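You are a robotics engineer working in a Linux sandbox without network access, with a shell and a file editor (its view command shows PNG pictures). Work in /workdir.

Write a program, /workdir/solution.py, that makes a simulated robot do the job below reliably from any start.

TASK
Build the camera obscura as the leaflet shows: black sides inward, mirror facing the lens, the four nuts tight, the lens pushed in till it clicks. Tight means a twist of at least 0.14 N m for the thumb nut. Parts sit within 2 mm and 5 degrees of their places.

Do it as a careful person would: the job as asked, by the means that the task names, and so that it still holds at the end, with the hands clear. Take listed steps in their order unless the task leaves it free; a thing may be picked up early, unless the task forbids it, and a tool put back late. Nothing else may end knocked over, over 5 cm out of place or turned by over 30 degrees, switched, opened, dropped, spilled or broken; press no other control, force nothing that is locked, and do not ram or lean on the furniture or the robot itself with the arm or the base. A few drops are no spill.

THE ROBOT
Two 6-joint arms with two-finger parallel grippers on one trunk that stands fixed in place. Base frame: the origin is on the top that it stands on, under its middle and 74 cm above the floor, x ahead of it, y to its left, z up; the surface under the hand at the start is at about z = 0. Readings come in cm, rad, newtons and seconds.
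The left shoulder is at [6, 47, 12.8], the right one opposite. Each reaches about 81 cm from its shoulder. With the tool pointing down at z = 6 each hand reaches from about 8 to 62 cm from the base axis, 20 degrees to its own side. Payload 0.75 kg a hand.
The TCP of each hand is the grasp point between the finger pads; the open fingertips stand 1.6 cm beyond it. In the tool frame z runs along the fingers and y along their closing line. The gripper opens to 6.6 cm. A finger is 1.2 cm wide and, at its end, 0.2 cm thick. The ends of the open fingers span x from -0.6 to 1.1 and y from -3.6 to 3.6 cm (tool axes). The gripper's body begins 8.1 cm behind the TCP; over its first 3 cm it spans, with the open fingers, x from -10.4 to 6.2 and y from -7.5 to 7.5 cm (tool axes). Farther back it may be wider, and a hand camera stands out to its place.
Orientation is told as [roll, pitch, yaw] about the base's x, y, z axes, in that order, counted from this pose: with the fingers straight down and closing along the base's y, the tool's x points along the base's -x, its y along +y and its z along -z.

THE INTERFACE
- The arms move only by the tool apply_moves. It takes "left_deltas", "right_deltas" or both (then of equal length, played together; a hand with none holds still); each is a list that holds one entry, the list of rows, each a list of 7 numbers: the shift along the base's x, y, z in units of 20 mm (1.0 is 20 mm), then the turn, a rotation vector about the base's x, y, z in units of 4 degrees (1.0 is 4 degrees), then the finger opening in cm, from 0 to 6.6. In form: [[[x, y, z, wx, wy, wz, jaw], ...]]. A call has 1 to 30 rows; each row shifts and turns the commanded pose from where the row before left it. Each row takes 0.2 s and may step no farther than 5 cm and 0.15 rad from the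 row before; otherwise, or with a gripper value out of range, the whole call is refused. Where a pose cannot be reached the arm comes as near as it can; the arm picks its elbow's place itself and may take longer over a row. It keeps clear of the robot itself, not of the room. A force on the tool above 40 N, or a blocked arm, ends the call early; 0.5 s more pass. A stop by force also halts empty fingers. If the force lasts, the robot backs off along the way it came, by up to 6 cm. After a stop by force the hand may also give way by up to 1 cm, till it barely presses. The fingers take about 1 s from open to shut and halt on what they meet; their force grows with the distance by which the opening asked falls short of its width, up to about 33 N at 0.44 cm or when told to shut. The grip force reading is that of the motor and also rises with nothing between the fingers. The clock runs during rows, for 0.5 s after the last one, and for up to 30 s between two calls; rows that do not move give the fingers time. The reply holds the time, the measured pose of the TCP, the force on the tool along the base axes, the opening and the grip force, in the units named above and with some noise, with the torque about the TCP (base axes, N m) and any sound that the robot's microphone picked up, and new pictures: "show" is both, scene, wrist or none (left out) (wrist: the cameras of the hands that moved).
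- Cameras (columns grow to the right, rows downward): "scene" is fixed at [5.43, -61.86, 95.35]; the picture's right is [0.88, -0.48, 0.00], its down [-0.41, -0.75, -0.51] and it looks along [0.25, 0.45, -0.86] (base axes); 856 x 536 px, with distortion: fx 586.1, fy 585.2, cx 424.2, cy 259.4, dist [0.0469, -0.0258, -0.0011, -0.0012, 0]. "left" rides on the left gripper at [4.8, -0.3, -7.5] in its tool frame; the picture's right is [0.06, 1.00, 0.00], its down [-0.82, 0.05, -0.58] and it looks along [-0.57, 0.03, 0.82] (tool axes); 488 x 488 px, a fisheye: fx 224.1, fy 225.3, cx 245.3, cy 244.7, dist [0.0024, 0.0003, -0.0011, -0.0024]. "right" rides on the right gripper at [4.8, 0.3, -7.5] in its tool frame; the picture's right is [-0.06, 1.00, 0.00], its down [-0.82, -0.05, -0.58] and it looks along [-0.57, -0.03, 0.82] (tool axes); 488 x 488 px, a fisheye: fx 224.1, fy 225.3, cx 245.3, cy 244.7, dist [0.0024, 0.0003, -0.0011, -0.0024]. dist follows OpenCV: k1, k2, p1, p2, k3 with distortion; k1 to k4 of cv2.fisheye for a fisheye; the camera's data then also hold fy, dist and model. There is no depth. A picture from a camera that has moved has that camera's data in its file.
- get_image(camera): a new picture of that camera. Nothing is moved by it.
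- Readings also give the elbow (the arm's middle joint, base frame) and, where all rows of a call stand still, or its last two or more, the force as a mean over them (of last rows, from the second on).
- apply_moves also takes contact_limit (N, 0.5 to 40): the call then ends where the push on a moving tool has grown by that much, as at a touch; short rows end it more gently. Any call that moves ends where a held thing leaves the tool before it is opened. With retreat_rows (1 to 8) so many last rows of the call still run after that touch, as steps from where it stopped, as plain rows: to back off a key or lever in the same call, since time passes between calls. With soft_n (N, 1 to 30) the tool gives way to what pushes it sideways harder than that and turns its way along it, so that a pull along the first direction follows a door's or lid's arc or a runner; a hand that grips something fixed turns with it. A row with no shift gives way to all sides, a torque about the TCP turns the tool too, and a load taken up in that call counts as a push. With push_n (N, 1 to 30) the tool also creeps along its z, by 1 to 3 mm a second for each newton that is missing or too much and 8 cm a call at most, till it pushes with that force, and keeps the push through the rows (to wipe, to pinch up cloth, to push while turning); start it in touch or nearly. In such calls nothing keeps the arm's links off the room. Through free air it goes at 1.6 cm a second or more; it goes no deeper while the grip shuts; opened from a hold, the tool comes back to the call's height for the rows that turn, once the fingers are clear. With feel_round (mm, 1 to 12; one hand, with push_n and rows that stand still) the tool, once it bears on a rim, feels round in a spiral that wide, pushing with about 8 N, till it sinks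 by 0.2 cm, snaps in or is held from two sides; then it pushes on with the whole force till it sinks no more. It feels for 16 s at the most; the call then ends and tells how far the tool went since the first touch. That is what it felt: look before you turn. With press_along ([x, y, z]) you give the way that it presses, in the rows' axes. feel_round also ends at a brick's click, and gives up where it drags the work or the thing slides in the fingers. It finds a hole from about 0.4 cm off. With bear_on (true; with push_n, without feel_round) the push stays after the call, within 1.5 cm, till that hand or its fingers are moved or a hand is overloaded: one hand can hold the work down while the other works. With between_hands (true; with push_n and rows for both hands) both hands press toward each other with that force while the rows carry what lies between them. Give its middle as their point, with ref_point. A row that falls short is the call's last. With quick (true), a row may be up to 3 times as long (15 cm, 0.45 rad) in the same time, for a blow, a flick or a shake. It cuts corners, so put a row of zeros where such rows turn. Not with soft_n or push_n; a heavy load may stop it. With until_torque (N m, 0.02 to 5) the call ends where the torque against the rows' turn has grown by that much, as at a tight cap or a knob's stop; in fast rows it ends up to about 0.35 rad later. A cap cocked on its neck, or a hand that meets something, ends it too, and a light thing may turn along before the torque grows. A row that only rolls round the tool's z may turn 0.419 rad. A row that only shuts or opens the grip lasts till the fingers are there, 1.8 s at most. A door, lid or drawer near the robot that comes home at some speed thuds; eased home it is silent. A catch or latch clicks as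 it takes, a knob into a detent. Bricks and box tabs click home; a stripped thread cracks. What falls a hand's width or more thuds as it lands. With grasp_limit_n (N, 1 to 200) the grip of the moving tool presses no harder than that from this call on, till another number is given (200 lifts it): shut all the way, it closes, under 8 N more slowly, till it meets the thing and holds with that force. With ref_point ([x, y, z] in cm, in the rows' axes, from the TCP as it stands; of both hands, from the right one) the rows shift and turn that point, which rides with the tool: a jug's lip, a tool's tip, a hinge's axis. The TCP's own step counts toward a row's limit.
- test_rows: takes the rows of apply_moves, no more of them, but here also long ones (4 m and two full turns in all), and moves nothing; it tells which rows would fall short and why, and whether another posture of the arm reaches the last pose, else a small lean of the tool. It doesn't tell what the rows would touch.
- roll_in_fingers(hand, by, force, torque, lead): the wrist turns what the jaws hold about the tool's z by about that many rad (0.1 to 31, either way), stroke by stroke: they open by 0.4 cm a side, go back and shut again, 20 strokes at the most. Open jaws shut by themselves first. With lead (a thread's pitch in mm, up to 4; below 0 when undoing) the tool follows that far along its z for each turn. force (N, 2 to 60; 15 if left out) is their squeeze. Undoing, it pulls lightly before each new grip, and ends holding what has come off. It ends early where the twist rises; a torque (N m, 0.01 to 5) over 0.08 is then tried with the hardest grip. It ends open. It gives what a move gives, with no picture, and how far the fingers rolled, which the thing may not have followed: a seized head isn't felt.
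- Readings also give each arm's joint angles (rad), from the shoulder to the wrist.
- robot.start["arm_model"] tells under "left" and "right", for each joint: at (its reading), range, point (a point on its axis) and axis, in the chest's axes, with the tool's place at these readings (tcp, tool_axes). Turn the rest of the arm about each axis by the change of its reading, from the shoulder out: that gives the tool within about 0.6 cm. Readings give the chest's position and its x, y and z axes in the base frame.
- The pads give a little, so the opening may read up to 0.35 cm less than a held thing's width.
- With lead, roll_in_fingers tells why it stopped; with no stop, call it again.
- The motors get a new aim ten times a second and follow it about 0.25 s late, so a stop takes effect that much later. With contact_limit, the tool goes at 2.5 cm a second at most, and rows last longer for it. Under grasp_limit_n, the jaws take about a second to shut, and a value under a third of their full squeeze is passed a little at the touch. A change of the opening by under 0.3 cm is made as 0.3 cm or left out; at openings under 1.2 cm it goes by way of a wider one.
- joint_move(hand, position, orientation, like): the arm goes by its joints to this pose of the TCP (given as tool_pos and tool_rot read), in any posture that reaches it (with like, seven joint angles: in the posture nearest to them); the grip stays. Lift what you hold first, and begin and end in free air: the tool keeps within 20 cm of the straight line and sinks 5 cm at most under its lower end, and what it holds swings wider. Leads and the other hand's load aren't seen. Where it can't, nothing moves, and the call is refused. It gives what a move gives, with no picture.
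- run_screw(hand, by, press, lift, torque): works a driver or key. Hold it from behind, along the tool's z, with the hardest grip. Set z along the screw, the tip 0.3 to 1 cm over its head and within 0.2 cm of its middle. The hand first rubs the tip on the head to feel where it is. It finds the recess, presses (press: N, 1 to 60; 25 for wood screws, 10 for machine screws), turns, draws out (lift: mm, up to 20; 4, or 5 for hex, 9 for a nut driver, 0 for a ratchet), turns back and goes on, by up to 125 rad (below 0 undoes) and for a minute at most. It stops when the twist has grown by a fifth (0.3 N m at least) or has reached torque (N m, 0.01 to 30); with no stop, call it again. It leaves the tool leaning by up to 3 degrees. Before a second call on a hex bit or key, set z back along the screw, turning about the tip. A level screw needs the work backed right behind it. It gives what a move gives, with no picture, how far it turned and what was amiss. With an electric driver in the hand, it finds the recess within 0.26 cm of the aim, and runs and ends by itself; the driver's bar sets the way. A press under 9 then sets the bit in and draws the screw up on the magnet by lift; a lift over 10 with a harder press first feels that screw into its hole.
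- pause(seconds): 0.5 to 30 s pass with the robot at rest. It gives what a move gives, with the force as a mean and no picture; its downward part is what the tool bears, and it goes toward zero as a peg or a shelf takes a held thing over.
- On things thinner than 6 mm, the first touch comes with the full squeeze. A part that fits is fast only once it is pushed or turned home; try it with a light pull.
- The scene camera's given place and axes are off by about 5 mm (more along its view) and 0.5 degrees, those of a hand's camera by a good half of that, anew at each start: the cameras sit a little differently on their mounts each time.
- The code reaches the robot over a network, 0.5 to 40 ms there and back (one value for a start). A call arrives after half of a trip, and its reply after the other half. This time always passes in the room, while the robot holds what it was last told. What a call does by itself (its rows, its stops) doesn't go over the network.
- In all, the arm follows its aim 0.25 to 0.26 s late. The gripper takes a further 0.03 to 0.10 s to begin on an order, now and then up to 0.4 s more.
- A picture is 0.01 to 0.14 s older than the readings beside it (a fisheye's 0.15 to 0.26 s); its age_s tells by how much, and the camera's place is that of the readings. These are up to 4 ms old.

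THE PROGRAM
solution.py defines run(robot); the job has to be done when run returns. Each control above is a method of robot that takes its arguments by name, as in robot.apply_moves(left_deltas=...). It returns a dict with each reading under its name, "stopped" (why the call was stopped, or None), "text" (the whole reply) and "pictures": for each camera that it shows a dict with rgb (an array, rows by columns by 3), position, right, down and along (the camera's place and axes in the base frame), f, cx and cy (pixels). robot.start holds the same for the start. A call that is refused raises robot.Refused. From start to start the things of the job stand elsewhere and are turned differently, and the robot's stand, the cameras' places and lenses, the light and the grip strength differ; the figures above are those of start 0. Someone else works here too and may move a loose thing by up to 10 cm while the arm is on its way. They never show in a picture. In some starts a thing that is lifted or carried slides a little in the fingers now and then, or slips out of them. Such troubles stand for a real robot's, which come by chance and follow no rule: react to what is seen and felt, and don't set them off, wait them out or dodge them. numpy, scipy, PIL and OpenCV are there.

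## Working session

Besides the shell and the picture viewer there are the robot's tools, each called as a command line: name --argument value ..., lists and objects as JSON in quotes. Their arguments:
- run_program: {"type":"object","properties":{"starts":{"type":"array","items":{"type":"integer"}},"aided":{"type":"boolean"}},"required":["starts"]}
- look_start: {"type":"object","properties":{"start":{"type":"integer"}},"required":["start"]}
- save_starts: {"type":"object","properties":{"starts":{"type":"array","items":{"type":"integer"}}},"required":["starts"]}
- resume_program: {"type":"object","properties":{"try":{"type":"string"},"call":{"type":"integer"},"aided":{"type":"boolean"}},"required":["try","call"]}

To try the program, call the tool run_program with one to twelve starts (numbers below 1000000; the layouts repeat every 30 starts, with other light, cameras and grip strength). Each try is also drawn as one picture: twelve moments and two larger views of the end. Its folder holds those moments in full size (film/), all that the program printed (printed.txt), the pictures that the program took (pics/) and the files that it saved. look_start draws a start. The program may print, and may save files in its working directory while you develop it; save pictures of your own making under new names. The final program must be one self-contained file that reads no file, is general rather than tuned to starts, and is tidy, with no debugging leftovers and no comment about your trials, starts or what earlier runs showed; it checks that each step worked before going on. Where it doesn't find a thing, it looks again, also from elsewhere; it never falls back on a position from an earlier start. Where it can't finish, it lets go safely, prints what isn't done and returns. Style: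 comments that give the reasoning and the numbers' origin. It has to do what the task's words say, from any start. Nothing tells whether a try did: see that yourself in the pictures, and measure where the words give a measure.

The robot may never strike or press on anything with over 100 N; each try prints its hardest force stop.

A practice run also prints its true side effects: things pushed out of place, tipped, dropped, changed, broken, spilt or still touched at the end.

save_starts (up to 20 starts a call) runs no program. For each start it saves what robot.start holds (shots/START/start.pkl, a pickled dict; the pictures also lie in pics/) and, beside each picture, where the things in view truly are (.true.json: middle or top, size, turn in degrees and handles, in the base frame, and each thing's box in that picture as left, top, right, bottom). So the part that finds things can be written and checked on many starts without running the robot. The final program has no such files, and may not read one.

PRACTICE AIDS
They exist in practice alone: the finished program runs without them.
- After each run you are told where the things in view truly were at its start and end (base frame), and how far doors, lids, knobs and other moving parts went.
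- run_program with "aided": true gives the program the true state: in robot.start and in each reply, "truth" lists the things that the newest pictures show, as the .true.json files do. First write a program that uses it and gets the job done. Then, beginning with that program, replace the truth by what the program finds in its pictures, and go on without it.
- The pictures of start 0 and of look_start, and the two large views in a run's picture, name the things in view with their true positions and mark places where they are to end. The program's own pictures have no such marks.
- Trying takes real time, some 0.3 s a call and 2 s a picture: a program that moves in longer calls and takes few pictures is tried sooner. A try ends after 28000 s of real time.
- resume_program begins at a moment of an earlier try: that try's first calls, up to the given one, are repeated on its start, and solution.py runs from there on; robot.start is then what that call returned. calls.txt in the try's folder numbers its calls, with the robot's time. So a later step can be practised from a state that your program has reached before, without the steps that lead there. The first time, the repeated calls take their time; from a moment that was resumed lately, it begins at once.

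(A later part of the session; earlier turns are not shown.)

```bash
cd /workdir; cat src/d_vision.py
```

```text
from c_shapes import *

# ---------------------------------------------------------------- pictures


def cast(things, eye, rays):
    """What each ray meets first: its distance, the normal and stuff there, and which thing (-1: the table)."""
    depth, normals = np.full(len(rays), np.inf), np.tile([0, 0, 1.], (len(rays), 1))
    stuff, which = np.full(len(rays), TABLE), np.full(len(rays), -1)
    for number, thing in enumerate(things):
        way = thing.middle - eye
        slack = way @ way - thing.shape.radius ** 2
        some = np.nonzero(rays @ way > np.sqrt(slack))[0] if slack > 0 else np.arange(len(rays))
        if len(some):
            axes = thing.T[:3, :3]
            local_eye, local_rays = (eye - thing.T[:3, 3]) @ axes, rays[some] @ axes
            for solid in thing.shape.solids:
                distance, normal, kind = solid.hit(local_eye, local_rays)
                nearer = distance < depth[some]
                met = some[nearer]
                depth[met], normals[met], stuff[met], which[met] = distance[nearer], normal[nearer] @ axes.T, kind[nearer], number
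    return depth, normals, stuff, which


class View:
    """A hand camera's picture, placed by the arm's readings."""
    RIM = 240  # the fisheye's circle, in pixels

    def __init__(self, arm, picture, robot=()):
        self.arm, self.q, self.gap, self.slack, self.robot = arm, arm.q, arm.gap, np.zeros(6), robot
        self.focal, self.centre = np.array([picture["f"], picture["fy"]]), np.array([picture["cx"], picture["cy"]])
        self.bend, self.rgb = np.r_[picture["dist"][::-1], 1], picture["rgb"]
        # The table is the brightest large thing in sight; all colours are taken relative to it.
        some = self.rgb[:260:4, ::4].reshape(-1, 3).astype(np.float32)
        self.white = np.median(some[some.sum(1) >= np.percentile(some.sum(1), 70)], 0)
        self.fingers = Shape(*sum(fingers(self.gap), []), RAIL)
        self.place()

    def place(self):
        self.tool = self.arm.pose(self.q)
        self.T = self.tool @ self.arm.mount @ twist(self.slack)
        self.eye, self.hand = self.T[:3, 3], Thing(self.fingers, self.T @ inv(self.arm.mount))

    def pixels(self, points):
        """Of points in the camera's own axes."""
        radius = np.hypot(points[..., 0], points[..., 1]) + 1e-9
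        angle = np.arctan2(radius, points[..., 2])
        return points[..., :2] * (angle * np.polyval(self.bend, np.minimum(angle ** 2, 2)) / radius)[..., None] * self.focal + self.centre

    def project(self, points):
        return self.pixels(at(inv(self.T), points))

    def rays(self, pixels):
        plain = (pixels - self.centre) / self.focal
        angle = radius = norm(plain) + 1e-9
        for _ in range(2):
            angle = radius / np.polyval(self.bend, np.minimum(angle ** 2, 2))
        return np.c_[plain * (np.sin(angle) / radius)[:, None], np.cos(angle)] @ self.T[:3, :3].T

    def shows(self, pixels):
        return norm(pixels - 243.5) < self.RIM

    def edges(self, thing, others, step=3.):
        """Points on the thing's visible edges, with the change of colour expected across each."""
        to_camera = inv(self.T) @ thing.T
        middle = at(to_camera, thing.shape.middle)
        if np.arccos(middle[2] / norm(middle)) - thing.shape.radius / norm(middle) > 1.1:
            return None
        eye = at(inv(thing.T), self.eye)
        lines = np.vstack([solid.outline(eye) for solid in thing.shape.solids])
        ends = self.pixels(at(to_camera, lines))
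        points, ways = spread(lines, norm(ends[:, 1] - ends[:, 0]), step)
        pixels = self.pixels(at(to_camera, points))
        points, ways, pixels = [a[self.shows(pixels)] for a in (points, ways, pixels)]
        if len(points) < 8:
            return None
        across = unit(self.pixels(at(to_camera, points + .01 * ways)) - pixels)[:, ::-1] * [-1, 1]
        # Rays half a pixel to either side of each point tell what lies there, a third whether it is hidden.
        sight = at(thing.T, points) - self.eye
        rays = np.vstack([self.rays(pixels - across / 2), self.rays(pixels + across / 2), unit(sight)])
        scene = [thing, *[other for other in others if other is not thing], self.hand, *self.robot]
        depth, normals, stuff, which = [a.reshape(3, len(points), *a.shape[1:]) for a in cast(scene, self.eye, rays)]
        met = np.minimum(depth, 1e3)[..., None] * rays.reshape(3, -1, 3)
        crease = ((normals[0] * normals[1]).sum(1) < .8) | (np.abs(((met[0] - met[1]) * normals[0]).sum(1)) > .1)
        seen = (depth[2] > norm(sight) - .05) & (which[:2] == 0).any(0) & (crease | (stuff[0] != stuff[1]))
        seen &= ~((which[:2] > 0) & (depth[:2] < norm(sight) - 1)).any(0)
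        colour = TINT[stuff] * (.75 + .25 * normals[..., 2:])
        change = (colour[1] - colour[0]) * (stuff[:2] != ANY).all(0)[:, None]
        return Edges(self, thing, points[seen], across[seen], change[seen]) if seen.sum() >= 8 else None


class Edges:
    """Points on a thing's edges in one view, and where the picture really has them."""

    def __init__(self, view, thing, points, across, change):
        self.view, self.thing, self.points, self.across, self.change = view, thing, points, across, change
        self.strong = norm(change) > .2

    def in_camera(self):
        return at(inv(self.view.T) @ self.thing.T, self.points)

    def match(self, reach):
        """Looks across each edge, so many pixels far, for the expected change of colour."""
        pixels, steps = self.view.pixels(self.in_camera()), np.arange(-reach - 1.5, reach + 1.51, .5)
        line = pixels[:, None] + steps[:, None] * self.across[:, None]
        strip = (line[:, None] + np.array([-1, 0, 1])[:, None, None] * (self.across[:, ::-1] * [1, -1])[:, None, None])
        colours = cv2.remap(self.view.rgb, strip.reshape(len(line), -1, 2).astype(np.float32), None, cv2.INTER_LINEAR)
        glare = colours[..., 0].max(1) > 245  # there a top face may be as bright as the table, or brighter
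        colours = colours.reshape(len(line), 3, -1, 3).mean(1) / self.view.white
        slope, steps = colours[:, 3:] - colours[:, :-3], (steps[3:] + steps[:-3]) / 2
        answer = np.where(self.strong[:, None], (slope * unit(self.change)[:, None]).sum(2), norm(slope))
        answer = np.where(glare[:, None], np.maximum(answer, .7 * norm(slope)), answer)
        inner, half = answer[:, 1:-1], np.maximum(np.where(glare, .15, .35) * norm(self.change), .08)
        peaks = (inner >= answer[:, :-2]) & (inner > answer[:, 2:]) & (inner > .03)
        belief = np.where(peaks, inner / (np.abs(inner) + half[:, None]), 0)
        best, rows = (belief * np.exp(-.72 * (steps[1:-1] / reach) ** 2)).argmax(1), np.arange(len(line))
        a, b, c = [answer[rows, best + k] for k in range(3)]
        self.goal = (pixels * self.across).sum(1) + steps[best + 1] + .25 * (a - c) / np.minimum(a - 2 * b + c, -1e-6)
        self.belief = belief[rows, best]
        self.weight = self.belief * np.where(self.strong, 1, .4)

    def votes(self, frames):
        """For each of these frames of the thing: how many of the points would then lie on an edge of the picture."""
        to_camera = inv(self.view.T) @ frames
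        points = self.points @ to_camera[:, :3, :3].transpose(0, 2, 1) + to_camera[:, None, :3, 3]
        pixels = self.view.pixels(points.astype(np.float32)).astype(np.float32)
        colour = cv2.GaussianBlur(self.view.rgb / self.view.white, (0, 0), .9)
        slope = sum(cv2.remap(np.gradient(colour, axis=1 - k), pixels, None, cv2.INTER_LINEAR) * self.across[:, k, None] for k in range(2))
        answer = np.maximum((slope * unit(self.change)).sum(2) * self.strong, .6 * norm(slope))
        return (answer ** 2 / (answer ** 2 + .03 ** 2)).sum(1)

    def misses(self):
        return self.goal - (self.view.pixels(self.in_camera()) * self.across).sum(1)

    def equations(self, scale):
        """Normal equations for a shift and turn of the camera; points far off count little."""
        points = self.in_camera()
        level = (self.view.pixels(points + 1e-4 * np.r_[np.zeros((1, 3)), np.eye(3)][:, None]) * self.across).sum(2)
        slope, miss = (level[1:] - level[0]).T / 1e-4, self.goal - level[0]
        J = -np.c_[slope, np.cross(points, slope)]
        weighted = J.T * (self.weight / (1 + (miss / scale) ** 2))
        return weighted @ J, weighted @ miss

    def agreement(self):
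        """For each point, from 0 to 1: how clearly the picture has an edge just there."""
        return np.minimum(self.belief / .45, 1) * np.exp(-.5 * (self.misses() / .8) ** 2)


def carried(T):
    """Takes a shift and turn in frame T's axes to the axes that T is given in."""
    axes = T[:3, :3]
    return np.block([[axes, np.cross(T[:3, 3], axes.T).T], [np.zeros((3, 3)), axes]])


# How far one picture's camera may lie from where the calibrated arm puts it (cm, rad).
CAMERA_SLACK = np.repeat([.06, .15 * DEG], 3)


def adjust(views, loose, others, reaches, calibrate=False, shaky={}):
    """Moves things till their edges lie on the pictures' edges, searching ever less far.

    loose maps each thing to how far it may shift and turn along the axes of its pivot, shaky does the same for
    cameras. With calibrate, the arms' errors are found too. Gives the edges as last matched.
    """
    arms = list(dict.fromkeys(view.arm for view in views)) if calibrate else []
    shaky = dict.fromkeys(views, CAMERA_SLACK) if calibrate else shaky
    sizes = {**loose, **dict.fromkeys(arms, ERROR_SIZE), **shaky}
    ends = np.cumsum([len(size) for size in sizes.values()])
    index = {key: np.arange(end - len(sizes[key]), end) for key, end in zip(sizes, ends)}
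    stiffness, guess = 1 / np.square(np.concatenate(list(sizes.values()))), {thing: thing.T for thing in loose}
    owner = {member: thing for thing in loose for member in thing.members}
    x = np.concatenate([np.zeros(6 * len(loose)), *[arm.error for arm in arms], *[view.slack for view in shaky]])
    for number, reach in enumerate(reaches):
        if number % 2 == 0:
            found = [view.edges(member, [*owner, *others]) for view in views for member in owner]
            found = [edges for edges in found if edges]
            levers = {view: np.array([untwist(inv(view.tool @ view.arm.mount) @ view.arm.pose(view.q, view.arm.error + nudge)
                                              @ view.arm.mount) for nudge in 1e-5 * np.eye(len(ERROR_SIZE))]).T / 1e-5
                      for view in views if calibrate}
        for edges in found:
            edges.match(reach)
        for scale in np.maximum(reach * np.array([.6, .3, .15]), .5):
            H, g = np.diag(stiffness), -stiffness * x
            for edges in found:
                view, thing, (A, b) = edges.view, owner[edges.thing], edges.equations(scale)
                M, where = -carried(inv(view.T) @ thing.T @ thing.pivot), index[thing]
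                if calibrate:
                    M, where = np.c_[M, levers[view]], np.r_[where, index[view.arm]]
                if view in shaky:
                    M, where = np.c_[M, np.eye(6)], np.r_[where, index[view]]
                H[np.ix_(where, where)] += M.T @ A @ M
                g[where] += M.T @ b
            x = x + np.linalg.solve(H, g)
            for thing in loose:
                thing.put(guess[thing] @ thing.pivot @ twist(x[index[thing]]) @ inv(thing.pivot))
            for arm in arms:
                arm.error = x[index[arm]]
            for view in shaky:
                view.slack = x[index[view]]
                view.place()
    return found


def agreement(found):
    """The share of the clear edges that the pictures confirm."""
    marks = np.concatenate([[0], *[edges.agreement()[edges.strong] for edges in found]])
    return marks.sum() / (len(marks) + 4)


def centre_camera(arm, views):
    """The camera sits a few millimetres off its given place; the fingers in its pictures tell by how much."""
    corrections = []
    for view in views:
        blades = fingers(view.gap)[0]
        for blade in blades:
            blade.lines = blade.lines[[4, 5, 8, 10]]  # the tip's and the two long edges that are sharp
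        model, view.hand = Thing(Shape(*blades), view.tool), Thing(Shape(RAIL), view.tool)
        fit = agreement(adjust([view], {model: np.repeat([.3, .003], 3)}, [], (14, 10, 6, 4, 2, 1.5)))
        corrections.append((fit, untwist(inv(model.T) @ view.tool)))
    best = sorted(corrections, key=lambda pair: -pair[0])[:5]
    arm.mount = twist(np.median([six for _, six in best], 0)) @ arm.mount
    for view in views:
        view.place()
```

```bash
cd /workdir; cat src/b_arm.py src/f_rig.py
```

```text
from a_geo import *

# ---------------------------------------------------------------- arms

DOWN = about(1, np.pi)  # the tool's axes where its orientation reads zero
OPEN = 6.6
# Link lengths and joint ranges as in robot.start["arm_model"], without its locked third joint.
ELBOW_OUT, UPPER_ARM, FOREARM, HAND = 5.95, 30., 30., 19.98
LOW = np.array([-3.05, -1.81, .03, -3.05, -1.83, -3.05])
HIGH = np.array([3.05, 1.22, 3.10, 3.05, 2.15, 3.05])
PLAY = np.array([3, 10.3, 7.5, 2.5, 3, 3.5]) * 1e-3  # the joints' usual dead zones, either way; each arm learns its own
STIFFNESS = np.array([170, 170, 420, 55, 90, 20])  # the N m with which a joint pushes for each rad that it lags its aim
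# The true tool differs from the read one by an offset of each joint, a sag of five joints per
# N m of weight, a shift and tilt of the shoulder, and a shift and turn of the tool. These are
# the expected sizes of those 22 numbers; their values are measured anew with the cameras.
ERROR_SIZE = np.r_[np.array([1, 1.2, 1.5, 3, 3, 3, .1, .3, .8, .8, .8]) * DEG,
                   .6, .3, .6, .3 * DEG, .3 * DEG, .15, .1, .3, [.25 * DEG] * 3]


def links(q):
    """Frames of the upper arm, forearm and tool, seen from the shoulder."""
    upper = about(2, q[0]) @ about(1, q[1])
    fore = upper @ shift(ELBOW_OUT, 0, UPPER_ARM) @ about(1, q[2])
    wrist = fore @ shift(z=FOREARM) @ about(2, q[3]) @ about(1, q[4]) @ about(2, q[5])
    return upper, fore, wrist @ shift(z=HAND)


def joint_angles(T):
    """The elbow-up inverse of links(); None beyond reach."""
    wrist = T[:3, 3] - HAND * T[:3, 2]
    upper, kink = np.hypot(ELBOW_OUT, UPPER_ARM), np.arctan2(ELBOW_OUT, UPPER_ARM)
    cosine = (wrist @ wrist - upper ** 2 - FOREARM ** 2) / (2 * upper * FOREARM)
    if abs(cosine) >= 1:
        return None
    bend, waist = np.arccos(cosine), np.arctan2(wrist[1], wrist[0])
    pitch = (np.arctan2(np.hypot(*wrist[:2]), wrist[2]) - kink
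             - np.arctan2(FOREARM * np.sin(bend), upper + FOREARM * cosine))
    M = (about(2, waist) @ about(1, pitch + bend + kink)).T @ T
    return np.array([waist, pitch, bend + kink, np.arctan2(M[1, 2], M[0, 2]),
                     np.arccos(np.clip(M[2, 2], -1, 1)), np.arctan2(M[2, 1], -M[2, 0])])


def weight_torques(q):
    """About what the links' weight (some 0.8 kg each) twists the joints with, in N m."""
    upper, fore, tool = links(q)
    elbow, wrist = fore[:3, 3], at(fore, (0, 0, FOREARM))
    middles = np.array([.7 * elbow, (elbow + wrist) / 2, at(tool, (-1, 0, 8 - HAND))])
    hinges = [(0, 0 * elbow, upper[:3, 1]), (1, elbow, fore[:3, 1]), (2, wrist, fore[:3, 2]),
              (2, wrist, (fore @ about(2, q[3]))[:3, 1]), (2, wrist, tool[:3, 2])]
    levers = [((middles[first:] - point).sum(0), axis) for first, point, axis in hinges]
    return .08 * np.array([lever[0] * axis[1] - lever[1] * axis[0] for lever, axis in levers])


def droop(q):
    """How far below its command a joint hangs, friction aside. An arm's aim is where its joints would rest without friction."""
    return np.array([0, 4 + 2.8 * weight_torques(q)[0], 6.5, 0, 0, 0]) * 1e-3


class Arm:
    """One arm: its readings, what they truly mean, and where its motors are aimed."""

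    def __init__(self, name, start):
        self.name, self.side = name, 1 if name == "left" else -1
        self.shoulder = np.add(start["chest position"], start["arm_model"][name]["point"][1])
        self.error = np.zeros(len(ERROR_SIZE))
        self.note(start)
        self.aim, self.jaw, self.load = self.q, OPEN, None
        self.play, self.heading = PLAY.copy(), np.zeros(6)
        picture = start["pictures"][name]
        axes = np.stack([picture[key] for key in ("right", "down", "along")], 1)
        self.mount = twist(untwist(inv(self.as_read(self.q)) @ frame(picture["position"], axes)))

    def note(self, reply):
        axes = Rotation.from_euler("xyz", reply[self.name + "_tool_rot"]).as_matrix()
        q = joint_angles(frame(reply[self.name + "_tool_pos"] - self.shoulder, axes) @ DOWN)
        self.q, self.gap = self.q if q is None else q, reply[self.name + "_finger_gap"]

    def stick(self, q):
        """How far each motor's aim has to lead its joint before friction lets go; at the shoulder this grows with the load."""
        return self.play + np.array([0, 1.55e-3 * abs(weight_torques(q)[0]), 0, 0, 0, 0])

    def as_read(self, q):
        return shift(*self.shoulder) @ links(q)[2]

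    def stand(self, error):
        return frame(self.shoulder + error[11:14], turn([*error[14:16], 0]))

    def pose(self, q=None, error=None):
        """Where the tool truly is at these readings."""
        q, error = self.q if q is None else q, self.error if error is None else error
        bent = q + error[:6] + np.r_[0, error[6:11] * weight_torques(q)]
        return self.stand(error) @ links(bent)[2] @ twist(error[16:])

    def angles(self, T):
        """The readings at which the tool is truly at T; None beyond reach."""
        q = joint_angles(inv(self.stand(self.error)) @ T @ inv(twist(self.error[16:])))
        if q is None:
            return None
        q = q - self.error[:6]
        return q - np.r_[0, self.error[6:11] * weight_torques(q)]

    def bearing(self, q, point, force):
        """The aim with which that point of the tool, kept in this posture by what it touches, pushes with this force."""
        levers = np.array([at(self.pose(q + step), point) - at(self.pose(q), point) for step in 1e-5 * np.eye(6)]) / 1e-3
        return q + levers @ force / STIFFNESS + np.clip(levers @ force / .3, -1, 1) * self.stick(q)

    def rows(self, aims):
        """Rows for apply_moves that take the motors' aim through these joint angles, 5 cm and 0.15 rad a row at most."""
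        poses, rows = [self.as_read(q) for q in (self.aim, *aims)], []
        for step in map(offset, poses, poses[1:]):
            pieces = int(max(norm(step[:3]) / 4.9, norm(step[3:]) / .147)) + 1
            rows += [[*(step / pieces / np.repeat([2, 4 * DEG], 3)).tolist(), self.jaw]] * pieces
        return rows
from e_find import *

# ---------------------------------------------------------------- moving


class Trouble(Exception):
    """A step did not work."""


class Stuck(Exception):
    """The job cannot go on."""


class Lost(Trouble):
    """A part is not where it was thought to be."""

    def __init__(self, part):
        super().__init__("the " + part.name + " is lost")
        self.part = part


FINE = np.array([.6, 1.5, .8, 1.5, 1.5, 2]) * 1e-3  # a joint this near its goal is left alone (about 0.4 mm each)
HOME = np.array([0, -.35, 1.75, 0, 1.74, 0])  # the hand 28 cm ahead of its shoulder, pointing down from 28 cm
STRAIGHT = np.arctan2(ELBOW_OUT, UPPER_ARM)  # the elbow's reading when the arm is stretched


def strain(q):
    """How awkward a posture is: 0 when easy, infinite when too near a joint's end or full stretch."""
    if q is None or (q < LOW + .07).any() or (q > HIGH - .07).any() or q[2] < STRAIGHT + 20 * DEG or q[4] < .3:
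        return np.inf
    return (max(0, STRAIGHT + 50 * DEG - q[2]) / (15 * DEG)) ** 2 + (max(0, abs(q[3]) - .9) / .5) ** 2


def within_reach(arm, T):
    q = arm.angles(T)
    if q is None:
        raise Trouble("a pose is out of reach")
    return q


def raised(q, height):
    """The posture with the wrist that much higher, drawn in as far as reach demands."""
    T = links(q)[2]
    wrist = T[:3, 3] - HAND * T[:3, 2]
    top = wrist[2] + height
    radius = min(norm(wrist[:2]), np.sqrt(max(max(norm(wrist), 57) ** 2 - top ** 2, 100)))
    higher = joint_angles(shift(*(unit(wrist[:2]) * radius - wrist[:2]), height) @ T)
    if higher is None:
        return q
    higher[5] = q[5] + wrap(higher[5] - q[5])
    return np.clip(higher, LOW + .07, HIGH - .07)


def detour(start, goal, free):
    """Grows random trees of free moves from both ends, upward and toward the drawn-in posture, till they meet."""
    trees, dice = ([[start]], [[goal]]), np.random.default_rng(0)
    for side in (0, 1) * 150:
        chain = trees[side][dice.integers(len(trees[side]))]
        via = raised(chain[-1], dice.uniform(0, 8))
        via = via + dice.uniform(0, 1) ** 2 * (HOME - via) * [.3, 1, 1, 1, 1, 0] + dice.normal(0, [.1, .04, .06, .06, .06, .3])
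        if (via > LOW + .07).all() and (via < HIGH - .07).all() and strain(via) < np.inf and free([chain[-1], via]):
            trees[side].append(chain + [via])
            other = min(trees[1 - side], key=lambda other: norm((other[-1] - via) * [3, 3, 2, 1, 1, .5]))
            if free([via, other[-1]]):
                way = (chain + [via] + other[::-1])[::1 - 2 * side]
                for k in range(len(way) - 2, 0, -1):
                    if free([way[k - 1], way[k + 1]]):
                        del way[k]
                return way
    return None


class Rig:
    """The robot with its two arms, and the things that it has to keep clear of."""

    def __init__(self, robot):
        self.robot, self.reply, self.things, self.clicks = robot, robot.start, [], 0
        self.floor = ROD_TOP  # till all things are found, the hands stay above the tallest
        self.left, self.right = self.arms = [Arm(name, robot.start) for name in ("left", "right")]
        self.fixed = [Thing(MAST, EYE, "mast"), Thing(POLE, EYE, "mast"), *[Thing(ARM_FOOT, shift(*arm.shoulder[:2]), "foot") for arm in self.arms]]

    def other(self, arm):
        return self.right if arm is self.left else self.left

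    def call(self, control, **arguments):
        self.reply = getattr(self.robot, control)(**arguments)
        self.clicks += any(sound in self.reply["text"] for sound in ("click", "snap"))
        if "heard" in self.reply["text"]: self.say(*[line for line in self.reply["text"].split("\n") if "heard" in line])  # dev
        for arm in self.arms:
            arm.note(self.reply)
        return self.reply

    def send(self, aims, still=0, show="none", **options):
        """Takes each arm's motors through its list of aims. False if the call was stopped."""
        rows = {arm: arm.rows(path) for arm, path in aims.items()}
        count = max(map(len, rows.values())) + still
        rows = {arm: (some + [[0] * 6 + [arm.jaw]] * count)[:count] for arm, some in rows.items()}
        for first in range(0, count, 30):
            deltas = {arm.name + "_deltas": [some[first:first + 30]] for arm, some in rows.items()}
            reply = self.call("apply_moves", show=show if first + 30 >= count else "none", **deltas, **options)
            if reply["stopped"] or "out of reach" in reply["text"]:
                print("   stop:", reply["stopped"], [line[:150] for line in reply["text"].split("\n") if "reach" in line])  # dev
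                for arm in aims:
                    arm.aim = arm.q + droop(arm.q)
                if "left the tool" in reply["text"]:  # the fingers need time to show whether they are empty
                    self.call("pause", seconds=1.5)
                    self.check_grips()
                return False
        for arm, path in aims.items():
            arm.aim = path[-1] if len(path) else arm.aim
        self.check_grips()
        return True

    def check_grips(self):
        for arm in self.arms:
            if arm.load and arm.gap < .4 * arm.width:
                part, arm.load = arm.load, None
                part.T = arm.pose() @ arm.hold
                raise Lost(part)

    def follow(self, paths, free=True, **options):
        """Moves along joint paths, each aim leading its joint by what friction holds back.

        The aim drifts a little with every row. In free air it is therefore reckoned anew from where the joints stop,
        and a joint that falls short after turning back shows that its dead zone is wider than thought.
        """
        before, aims, ways = {arm: arm.q for arm in paths}, {}, {}
        for arm, path in paths.items():
            ways[arm] = np.clip(np.diff([arm.q, *path], axis=0) * len(path) / FINE / 1.5, -1, 1)
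            ways[arm] *= np.abs(ways[arm]) > .66
            aims[arm] = path + ways[arm] * arm.stick(path[-1])
        done = self.send(aims, **options)
        for arm, path in paths.items():
            way, short = ways[arm][-1], path[-1] - arm.q
            sliding = (np.abs(arm.q - before[arm]) > FINE) & (np.abs(way) == 1) & done & free
            if len(path) < 4:
                arm.play = np.maximum(arm.play + .12 * sliding * (way == -arm.heading) * np.clip(short * way, -.008, .008), .001)
            arm.heading = np.where(sliding, way, arm.heading * (way == 0))
            if done and free:
                lead = arm.stick(arm.q)
                arm.aim = np.where(sliding, arm.aim - short * (1 if len(path) > 1 else .6), np.clip(arm.aim, arm.q - lead, arm.q + lead))
        return done

    def line(self, arm, T, step=1.5):
        """Joint angles along the straight way to a pose."""
        start = arm.pose()
        way = offset(start, T)
        count = int(max(norm(way[:3]) / step, norm(way[3:]) / .1)) + 1
        path = [arm.angles(moved(start, way * (k + 1) / count)) for k in range(count)]
        if any(q is None or (q < LOW).any() or (q > HIGH).any() or abs(q[5] - arm.q[5]) > 2 for q in path):
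            raise Trouble("a straight move is out of reach")

    def glide(self, arm, T, step=1.5, **options):
        return self.follow({arm: self.line(arm, T, step)}, **options)

    def approach(self, arm, T, point, spare=.006, **options):
        """A short move to pose T. If the shoulder, by far the stickiest joint, would turn by less than spare, it
        rests, and the other joints bring this point of the tool to its place."""
        path = self.line(arm, T)
        if len(path) == 1 and abs(path[0, 1] - arm.q[1]) < spare:
            joints, weight, here = [0, 2, 3, 4, 5], np.repeat([1, 6], 3), arm.pose() @ shift(*point)
            levers = np.array([offset(here, arm.pose(arm.q + step) @ shift(*point)) for step in 1e-5 * np.eye(6)[joints]]) / 1e-5
            change = np.linalg.lstsq((levers * weight).T, offset(here, T @ shift(*point)) * weight, rcond=.02)[0]
            path = np.array([arm.q + np.insert(change, 1, 0)])
        return self.follow({arm: path}, **options)

    def settle(self, arm, T, within=.1, point=(0, 0, 0), rounds=8):
        """Corrects in free air till that point of the tool is so near its place; in height twice as much is let pass."""
        for _ in range(rounds):
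            miss = (at(arm.pose(), point) - at(T, point)) * [1, 1, .5]
            if norm(miss) < within and norm(offset(arm.pose(), T)[3:]) < .4 * DEG + within / 20:
                return True
            self.approach(arm, T, point)
        return False

    def levers(self, arm, hold, ways, joints=(0, 3, 4, 5), weight=(1, 1, .3, 3, 3, 10)):
        """The turns of these joints, by default waist and wrist, that shift and turn the frame that the tool holds in these ways."""
        steps, here = np.eye(6)[list(joints)], inv(arm.pose() @ hold)
        levers = np.array([untwist(here @ arm.pose(arm.q + step) @ hold) for step in 1e-5 * steps]) / 1e-5
        return np.multiply(ways, weight) @ np.linalg.pinv(levers * weight) @ steps

    def stroke(self, arm, hold, ways, path=None, **options):
        """Takes the frame that the tool holds through small shifts and turns, a row each.
        Shoulder and elbow are too sticky for that; they may follow a path of their own."""
        aims = (arm.q if path is None else path) + self.levers(arm, hold, ways, **options)
        return self.send({arm: aims + np.sign(np.diff([arm.q, *aims], axis=0).round(5)) * arm.stick(arm.q)}, 1)

    def grip(self, arm, opening, still=1, **options):
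        arm.jaw = opening
        return self.send({arm: []}, still, **options)

    def body(self, arm, q, gap=None):
        """The hand and what it holds."""
        tool = arm.pose(q)
        held = [Thing(arm.load.shape, tool @ arm.hold, arm.load.name)] if arm.load else []
        return hand_parts(tool, arm.gap if gap is None else gap) + held

    def robot_parts(self, arm):
        """What this arm's hand and camera have to reckon with of the robot."""
        other = self.other(arm)
        return self.fixed + arm_parts(other, other.q) + self.body(other, other.q)

    def room(self, arm, q, far=4.):
        """How far the hand, its load and the forearm are from everything in this posture."""
        body, (upper, fore) = self.body(arm, q), arm_parts(arm, q)
        obstacles = self.things + self.robot_parts(arm)
        far = clearance(body, obstacles + [upper], min(far, min(map(lowest, body)) - self.floor))
        return clearance([fore], obstacles, far)

    def sweep(self, arm, postures, pace=1.):
        """Joint angles, row by row, straight through these postures: 3.5 cm or 0.12 rad a row at most."""
        path = []
        for a, b in zip(postures, postures[1:]):
            poses = [links(q)[2] for q in np.linspace(a, b, 7)]
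            ways = np.array([offset(*pair) for pair in zip(poses, poses[1:])]) * 6 / pace
            path += list(np.linspace(a, b, int(max(norm(ways[:, :3]).max() / 3.5, norm(ways[:, 3:]).max() / .12)) + 2)[1:])

    def route(self, arm, goal):
        """A way to this posture that keeps 2.5 cm from things, or as far as its nearer end allows."""
        start = arm.q
        ends = [(links(q)[2][:3, 3], self.room(arm, q, 2.5)) for q in (start, goal)]

        def clear(q):
            need = min(2.5, *[room - .15 + .15 * norm(links(q)[2][:3, 3] - place) for place, room in ends])
            return self.room(arm, q, need) >= need

        def free(way):
            path = self.sweep(arm, way)
            return all(clear(q) for q in path[::2]) and all(clear(q) for q in path[1::2])

        ways = [[start, goal], *[[start, raised(start, h), raised(goal, h), goal] for h in (4, 8, 13, 19)]]
        way = next(filter(free, ways), None) or detour(start, goal, free)
        if way is None:
            raise Trouble("no clear way for the " + arm.name + " arm")
        return self.sweep(arm, way, .8 if arm.load else 1)

    def travel(self, arm, goal, **options):
        for _ in range(3):  # on a long way the aim may drift out of reach
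            if self.follow({arm: self.route(arm, goal)}, **options):
                return
            if self.reply["stopped"]:
                break
        raise Trouble("the " + arm.name + " arm was stopped on its way")

    def park(self, arm):
        if np.abs(arm.q - HOME)[:5].max() > .2:
            self.travel(arm, np.r_[HOME[:5], arm.q[5]])

    def view(self, arm):
        """The view in the last reply."""
        robot = [part for part in self.robot_parts(arm) if part.name not in KINDS]
        return View(arm, self.reply["pictures"][arm.name], robot + arm_parts(arm, arm.q)[:1])

    def snap(self, arm):
        self.send({arm: []}, 1, "wrist")
        return self.view(arm)

    def vantage(self, arm, point, distance, yaw):
        """An easy, clear posture with that point in the open part of the picture, the hand turned about so."""
        outward, choices = unit(np.r_[point[:2] - arm.shoulder[:2], 0]), []
        for lean, extra in itertools.product((0, 12, 24, 36, 48), (0, .3, -.3)):
            axes = turn(np.cross(outward, [0, 0, 1]) * lean * DEG) @ (about(2, yaw + extra) @ DOWN)[:3, :3]
            eye = point - distance * axes @ unit(np.array([-.08, 0, 1]))
            q = arm.angles(frame(eye - axes @ arm.mount[:3, 3], axes))
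            choices.append((strain(q) + (lean / 25) ** 2 + abs(extra), q))
        for cost, q in sorted(choices, key=lambda choice: choice[0]):
            if cost < np.inf and self.room(arm, q) >= 3:
                return q
        return None

    def look_at(self, arm, point, distance, roll=0.):
        """A list with a view of that point, or an empty one if the arm cannot get there."""
        q = self.vantage(arm, point, distance, np.arctan2(*(point - arm.shoulder)[1::-1]) - roll)
        try:
            return [] if q is None else [self.look_from(arm, q)]
        except Trouble:
            return []

    def look_from(self, arm, q):
        # A picture is up to 0.26 s old, so the hand rests for two rows first.
        self.travel(arm, q, still=2, show="wrist")
        return self.view(arm)
```

```bash
cd /workdir; sed -n 1,290p src/i_hand.py
```

```text
from h_plan import *

# ---------------------------------------------------------------- watching the work

# How far things may lie off in a new picture: three shifts and three turns.
NEARBY = np.array([1, 1, .1, .001, .001, .1])  # a thing on the table
ASTRAY = np.array([.3, .3, .3, .05, .05, .05])  # a part that should be in its seat
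WATCHER = np.repeat([.3, .4 * DEG], 3)  # one hand's camera, as judged from the other hand
# How a part may have moved between the pads: aside, down, and swung about the closing line.
SLIDES = np.array([shift(aside, 0, -down) @ about(1, swing * DEG) for aside in np.arange(-.6, .61, .075)
                   for down in np.arange(-.6, 1.3, .075) for swing in np.arange(-12, 13, 1.5)])
# How a thing on the table may have been nudged.
NUDGES = np.array([flat(x, y, yaw * DEG) for x in np.arange(-1.2, 1.21, .1) for y in np.arange(-1.2, 1.21, .1) for yaw in (0, -1.5, 1.5, -3, 3)])
FAR_OFF, CLOSE = (14, 10, 7, 4, 2.5, 1.5), (5, 3, 2, 1.5)  # how many pixels far edges are sought, round by round


class Watcher(Planner):
    """While one hand works, the other looks on from the side. A hand's own camera cannot tell how a part has slid in it."""

    def refit(self, views, thing, play, reaches, **options):
        """Fits a thing to these pictures, and gives how well it then agrees."""
        others = [other for other in self.things + [arm.load for arm in self.arms] if other and other not in thing.members]
        return agreement(adjust(views, {thing: play}, others, reaches, **options))

    def best_fit(self, views, thing, frames, play, reaches, **options):
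        """Fits a thing from each of these frames and keeps the best, the first if they are about as good."""
        fits = []
        for T in frames:
            thing.put(T)
            fits.append((self.refit(views, thing, play, reaches, **options), thing.T))
        best = np.argmax([fit + .03 * (number == 0) for number, (fit, _) in enumerate(fits)])
        thing.put(fits[best][1])
        self.show(getattr(thing, "name", "build")[:6] + " " + " ".join("%.2f" % f for f, _ in fits), views, thing.members, offset(frames[0], thing.T))  # dev
        return fits[best][0]

    def likeliest(self, views, thing, frames, step):
        """Of many frames for a thing, the one that puts most of its edges, sampled every so many pixels, on the pictures' edges."""
        others = self.things + [arm.load for arm in self.arms if arm.load]
        found = [edges for view in views for member in thing.members for edges in [view.edges(member, others, step)] if edges]
        votes = sum(edges.votes(frames @ (inv(thing.T) @ edges.thing.T)) for edges in found)
        return frames[votes.argmax()] if found else thing.T

    def side_views(self, arm, holder, postures):
        """Postures from which this arm's camera sees the other's load when that has these postures, the best first."""
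        bodies = [self.body(holder, q) for q in postures]
        skin = holder.load.shape.skin
        points = np.vstack([at(body[-1].T, skin[::len(skin) // 20 + 1]) for body in bodies])
        middle, closing, choices = points.mean(0), bodies[0][0].T[:3, 1], []
        homeward = np.arctan2(*(arm.shoulder - middle)[1::-1])
        for side, up, far, lean, roll in np.random.default_rng(0).uniform([-1.9, .2, 15, 0, -2], [1.9, .9, 38, .9, 2], (1000, 5)):
            level = about(2, homeward + side + np.pi)
            sight, tool = (level @ about(1, up))[:3, 0], level @ about(1, -lean) @ about(2, roll) @ DOWN
            if sight @ (tool @ arm.mount)[:3, 2] > .75:
                q = arm.angles(shift(*middle - far * sight - at(tool, arm.mount[:3, 3])) @ tool)
                choices.append((strain(q) + (far / 20) ** 2 + 2 * up ** 2 + 2 * (1 - abs(sight @ closing)) ** 2, q))
        seen, way = [], [part for q, body in zip(postures, bodies) for part in body + arm_parts(holder, q)]
        for cost, q in sorted(choices, key=lambda choice: choice[0]):
            hand = hand_parts(arm.pose(q), OPEN) if cost < np.inf and len(seen) < 12 else None
            if hand and clearance(hand + arm_parts(arm, q)[1:], way) > 3 and self.room(arm, q) > 2.5:
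                eye = at(hand[0].T, arm.mount[:3, 3])
                blinds = self.things + [Thing(RAIL_SHAPE, hand[0].T), hand[0]] + [part for body in bodies for part in body[:2]]
                seen.append((cost + 6 * np.mean(cast(blinds, eye, unit(points - eye))[0] < norm(points - eye) - .3), q))
        return [q for _, q in sorted(seen, key=lambda choice: choice[0])]

    def look_on(self, holder, low):
        """Brings the free hand to where it sees the held part, now and in the low posture."""
        arm = self.other(holder)
        arm.jaw = OPEN
        for q in self.side_views(arm, holder, [holder.q, low])[:3]:
            try:
                return self.travel(arm, q)
            except Trouble:
                continue
        self.park(arm)  # the working hand's own camera has to do

    def fit_build(self, views, reaches, *more):
        """Finds the camera obscura as built so far in the views of both hands, as the readings of the first one place it."""
        build, watcher = Group(*self.built, *more), {views[1]: WATCHER}
        fit = self.refit(views, build, NEARBY, reaches, shaky=watcher)
        if fit < .5:  # a narrow search can settle on the wrong one of two like edges
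            fit = self.best_fit(views, build, [build.T, self.likeliest(views[:1], build, build.T @ NUDGES, 12)], NEARBY, CLOSE, shaky=watcher)
        return fit

    def see_build(self, arm, reaches):
        """Takes a picture with each hand, and finds the build in them."""
        self.send({one: [] for one in self.arms}, 2, "wrist")
        views = [self.view(arm), self.view(self.other(arm))]
        if arm.load:
            arm.load.T = arm.pose() @ arm.hold
        before = self.base.T  # dev
        fit = self.fit_build(views, reaches)
        self.show("build %.2f" % fit, views, self.built, offset(before, self.base.T))  # dev
        self.record("build", views)  # dev
        return views, fit

    def find_build(self, arm):
        """Finds the build in a new picture of this hand alone."""
        self.send({arm: []}, 2, "wrist")
        view, build = self.view(arm), Group(*self.built)
        self.best_fit([view], build, [build.T, self.likeliest([view], build, build.T @ NUDGES, 12)], NEARBY, FAR_OFF)

    def see_load(self, views):
        """Measures whether the part has slid or swung between the pads since it was last seen. Gives how far."""
        arm = views[0].arm
        part, tool = arm.load, arm.pose()
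        pads = flat(*at(tool, PADS)[:2], yaw_of(tool @ about(2, np.pi / 2)) - np.pi / 2, at(tool, PADS)[2])
        frames = pads @ SLIDES @ (inv(pads) @ part.T)
        way = offset(part.T, self.likeliest(views, part, frames, 4))
        far = norm(at(moved(part.T, way), part.shape.skin) - at(part.T, part.shape.skin)).max()
        # The pictures tell it to about 2 mm, no better than the grasp itself was known. So small changes count half.
        part.T = moved(part.T, way * (.5 + .5 * ramp(far, .2, .4)))
        arm.hold = inv(tool) @ part.T
        self.show("load %.2f" % far, views, [part], way)  # dev
        return far


# ---------------------------------------------------------------- taking and placing


SHOULDER = np.eye(6)[1]
PRESS = .5  # with its aim this far past a touch, the soft shoulder presses with 2 to 4 N
CREEP = .5  # cm, times the sine and cosine of the lean
GOLDEN = 2.4  # steps of this angle never repeat a direction


class Insertion:
    """Takes a held part through the gates of its seat.

    The arm cannot aim as finely as the seats demand. So the shoulder lets the part down onto each rim ever so
    lightly while waist and wrist stroke it to and fro, each time in a new direction, till it sinks in.
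    """

    def __init__(self, rig, arm, seat, T, attempt):
        self.rig, self.arm, self.seat, self.T = rig, arm, seat, T
        self.pose, self.aside, self.strokes = seat.gates[0].pose, np.zeros(6), 20 * attempt
        self.log = ""  # dev

    def way(self, height):
        return self.rig.base.T @ shift(*self.seat.out * height) @ self.T

    def tool(self, height):
        return self.way(height) @ twist(self.aside) @ self.pose @ inv(self.arm.hold)

    def where(self, q=None):
        """The part's height, and how far it lies off its way."""
        T = self.arm.pose(q) @ self.arm.hold @ inv(self.pose)
        height = ((inv(self.rig.base.T) @ T)[:3, 3] - self.T[:3, 3]) @ self.seat.out
        return height, untwist(inv(self.way(height)) @ T) - self.aside

    def lowered(self, q, height):
        """That posture with the shoulder turned till the part is at this height."""
        now, lower = self.where(q)[0], self.where(q + .01 * SHOULDER)[0]
        return q + .01 * SHOULDER * (height - now) / (lower - now)

    def slide(self, end):
        """Goes straight in to about that height, letting the seat guide the hand. False at a jam."""
        aim = height = self.where()[0]
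        while aim > end + .2 and height < aim + 1:
            aim = max(end, aim - 1.5)
            self.rig.glide(self.arm, self.tool(aim), .5, free=False)
            height = self.where()[0]
            self.rig.tell("   slide %.2f h %.2f" % (aim, height), self.arm, self.tool(height))  # dev
        return height < aim + 1

    def hover(self, rim, **options):
        """Brings the part just over the rim, to where the shoulder alone can let it down."""
        q = within_reach(self.arm, self.tool(rim))
        for _ in range(4):
            self.rig.follow({self.arm: np.array([self.lowered(q, rim + .35)])}, **options)
            height, off = self.where()[0], self.where(self.lowered(self.arm.q, rim))[1]
            self.rig.tell("   hover h %.2f %s" % (height, (off * [10, 10, 10, 57, 57, 57]).round(1)), self.arm)  # dev
            if height > rim + .1 and norm(off * [1, 1, 1, 5, 5, 8]) < .13:
                break

    def stroke(self, ways, path):
        self.rig.stroke(self.arm, self.arm.hold, ways, path)

    def feel(self, gate, end):
        """Six growing strokes while the shoulder comes down, its aim to that height. Gives the height reached."""
        beats, q, (height, off) = np.arange(24), self.arm.q, self.where()
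        angles = (self.strokes + beats // 4) * GOLDEN
        mix = np.c_[np.cos(angles), np.sin(angles), np.sin(.7 * angles)][:, :len(gate.ways)]
        sizes = np.sin((beats + 1) * np.pi / 2) * np.linspace(.9, 1.5, len(beats))
        self.strokes += 6
        # Under the push a leaning hand gives way and creeps where its fingers point; the strokes' middle draws back as much.
        fingers, out = inv(self.arm.hold)[:3, 2], self.seat.out @ self.T[:3, :3]
        back = CREEP * (fingers @ out) * (fingers - (fingers @ out) * out) * ramp(beats, 6, 23)[:, None]
        middle = np.c_[back - np.clip(off[:3], -.3, .3), np.zeros((len(beats), 3))]
        path = np.linspace(self.lowered(q, min(end + PRESS + .2, height - .01)), self.lowered(q, end), len(beats))
        self.stroke(middle + sizes[:, None] * mix @ gate.ways, path)
        self.log += " %.2f" % self.where()[0]  # dev
        self.rig.tell("  gate %.1f feel h %.2f" % (gate.level, self.where()[0]), self.arm, self.tool(self.where()[0]))  # dev
        return self.where()[0]

    def press(self, height):
        """Takes the shoulder's aim down to that height. Gives the height reached."""
        self.rig.follow({self.arm: np.linspace(self.arm.q, self.lowered(self.arm.q, height), 3)[1:]}, free=False)
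        return self.where()[0]

    def astray(self):
        return norm(self.where()[1][:3] + self.aside[:3]) > .55

    def enter(self):
        """True once the part has passed all gates, as felt and then seen."""
        rims, misses, height = {gate: gate.level for gate in self.seat.gates}, 0, np.inf
        while open_gates := [gate for gate in rims if height > rims[gate] - .3]:
            gate, rim = open_gates[0], rims[open_gates[0]]
            self.pose = gate.pose
            if misses or height > rim + .8:
                self.hover(rim, free=gate is self.seat.gates[0])
            height = self.feel(gate, rim - PRESS)
            if rim - .3 < height < rim - .08 and not self.astray():  # the rim may be lower than thought
                height = self.feel(gate, height - PRESS)
            misses = 0 if height < rim - .3 else misses + 1
            if misses == 3 or height > gate.level + .35 or self.astray() and not misses:
                return False
            if misses:
                rims[gate] = max(height, gate.level - .15)
                self.aside = .3 * np.array([np.cos(self.strokes), np.sin(self.strokes)]) @ gate.ways[:2]
        self.rig.see_load(self.rig.see_build(self.arm, CLOSE)[0])
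        self.log += " seen %.2f" % self.where()[0]  # dev
        return self.where()[0] < self.seat.gates[-1].level - .15 and not self.astray()

    def run(self):
        """True once the part is home, or so near that it can drop there."""
        if not self.enter():
            return False
        self.pose, drop = EYE, self.seat.drop
        return self.slide(drop + .3) and self.press(drop - PRESS * (.5 if drop else 1.5)) < drop + 1


WOUND = 2.85  # the roll joint's reach to either side, less a margin
PITCH = .07  # of the rods' thread
THREAD = .45  # how far above the plate a nut takes the thread, so it is down after some six and a half turns
TIGHT = .14


class Screwing(Insertion):
    """Runs a nut down by long rolls of the wrist alone; the other joints keep their aims and so hold the hand over the rod."""

    def roll(self, end, step=.4, **options):
        """Turns the last joint to that reading. False if the call was stopped."""
        arm = self.arm
        count = min(int(abs(end - arm.aim[5]) / step) + 1, 30)
        row = [0, 0, 0, *arm.as_read(arm.aim)[:3, 2] * (end - arm.aim[5]) / count / (4 * DEG), arm.jaw]
        reply = self.rig.call("apply_moves", **{arm.name + "_deltas": [[row] * count]}, quick=True, **options)
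        arm.aim = arm.q + droop(arm.q) if reply["stopped"] else np.r_[arm.aim[:5], end]
        t = self.rig.truth("nut", self.way(0)[:3, 3])  # dev
        print("   roll %.2f q5 %.3f h %.2f off %s T %s gap %.2f grip %s z %s clock %s %s" % (end, arm.q[5], self.where()[0], ((arm.pose() @ arm.hold)[:2, 3] - self.way(0)[:2, 3]) * 10, reply[arm.name + "_wrist_torque"], arm.gap, reply[arm.name + "_grip_force"], t and (t["centre"][2], t["yaw"], t["tilt"]), reply["clock"], (reply["stopped"] or "")[:70]), flush=True)  # dev
        return not reply["stopped"]

    def caught(self):
        """Whether the nut resists when the hand tugs it to and fro, along the closing line, with 2 or 3 N."""
        arm, aim, places = self.arm, self.arm.aim, []
        for side in (1, -1):
            self.rig.send({arm: [aim + self.rig.levers(arm, EYE, [side * Y])[0]]}, 1)
            places.append(arm.pose()[:3, 3])
        self.rig.send({arm: [aim]})
        self.log += " tug %.2f" % norm(places[0] - places[1])  # dev
        return norm(places[0] - places[1]) < 1.1 * STROKE

    def see_nut(self, view):
        """Fits the nut, and with it the build, to the hand's own picture. False if it does not show."""
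        rig, nut, play = self.rig, self.arm.load, NEARBY * [1, 1, .2, 1, 1, .01]
        before = nut.T = self.way(self.height)
        fit = rig.refit([view], nut, play, FAR_OFF)
        if fit < .45:
            fit = rig.best_fit([view], nut, [nut.T, rig.likeliest([view], nut, before @ NUDGES[::5], 5)], play, CLOSE)
        rig.show("nut %.2f" % fit, [view], [nut], offset(before, nut.T))  # dev
        rig.record("nut", [view])  # dev
        if fit > .25:
            Group(*rig.built).put(shift(*offset(before, nut.T)[:2]) @ rig.base.T)
        return fit > .25

    def regrip(self, start, squeeze):
        """Lets go, rolls back to that reading, centres the roll axis on the nut and grips again, with so many newtons."""
        arm, rig = self.arm, self.rig
        for _ in range(3):
            rig.grip(arm, 3.2)
            self.roll(start, show="wrist")
            view = rig.view(arm)
            if not self.see_nut(view):  # from higher up the whole build shows
                rig.glide(arm, shift(z=3) @ arm.pose())
                rig.find_build(arm)
                self.see_nut(rig.view(arm))
            axis = flat(*self.way(0)[:2, 3], yaw_of(arm.pose()) + np.pi, DECK + .1) @ pinch(0, 0, .2)
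            rig.settle(arm, axis @ twist(arm.error[16:] * [1, 1, 0, 1, 1, 0]), .08, PADS, 4)
            rig.send({arm: [arm.q]})
            print("   nut in tool", at(inv(arm.pose()), self.way(self.height)[:3, 3]), "tips %.2f" % (at(arm.pose(), (0, 0, TIP))[2] - DECK))  # dev
            rig.grip(arm, 0, grasp_limit_n=squeeze)
```

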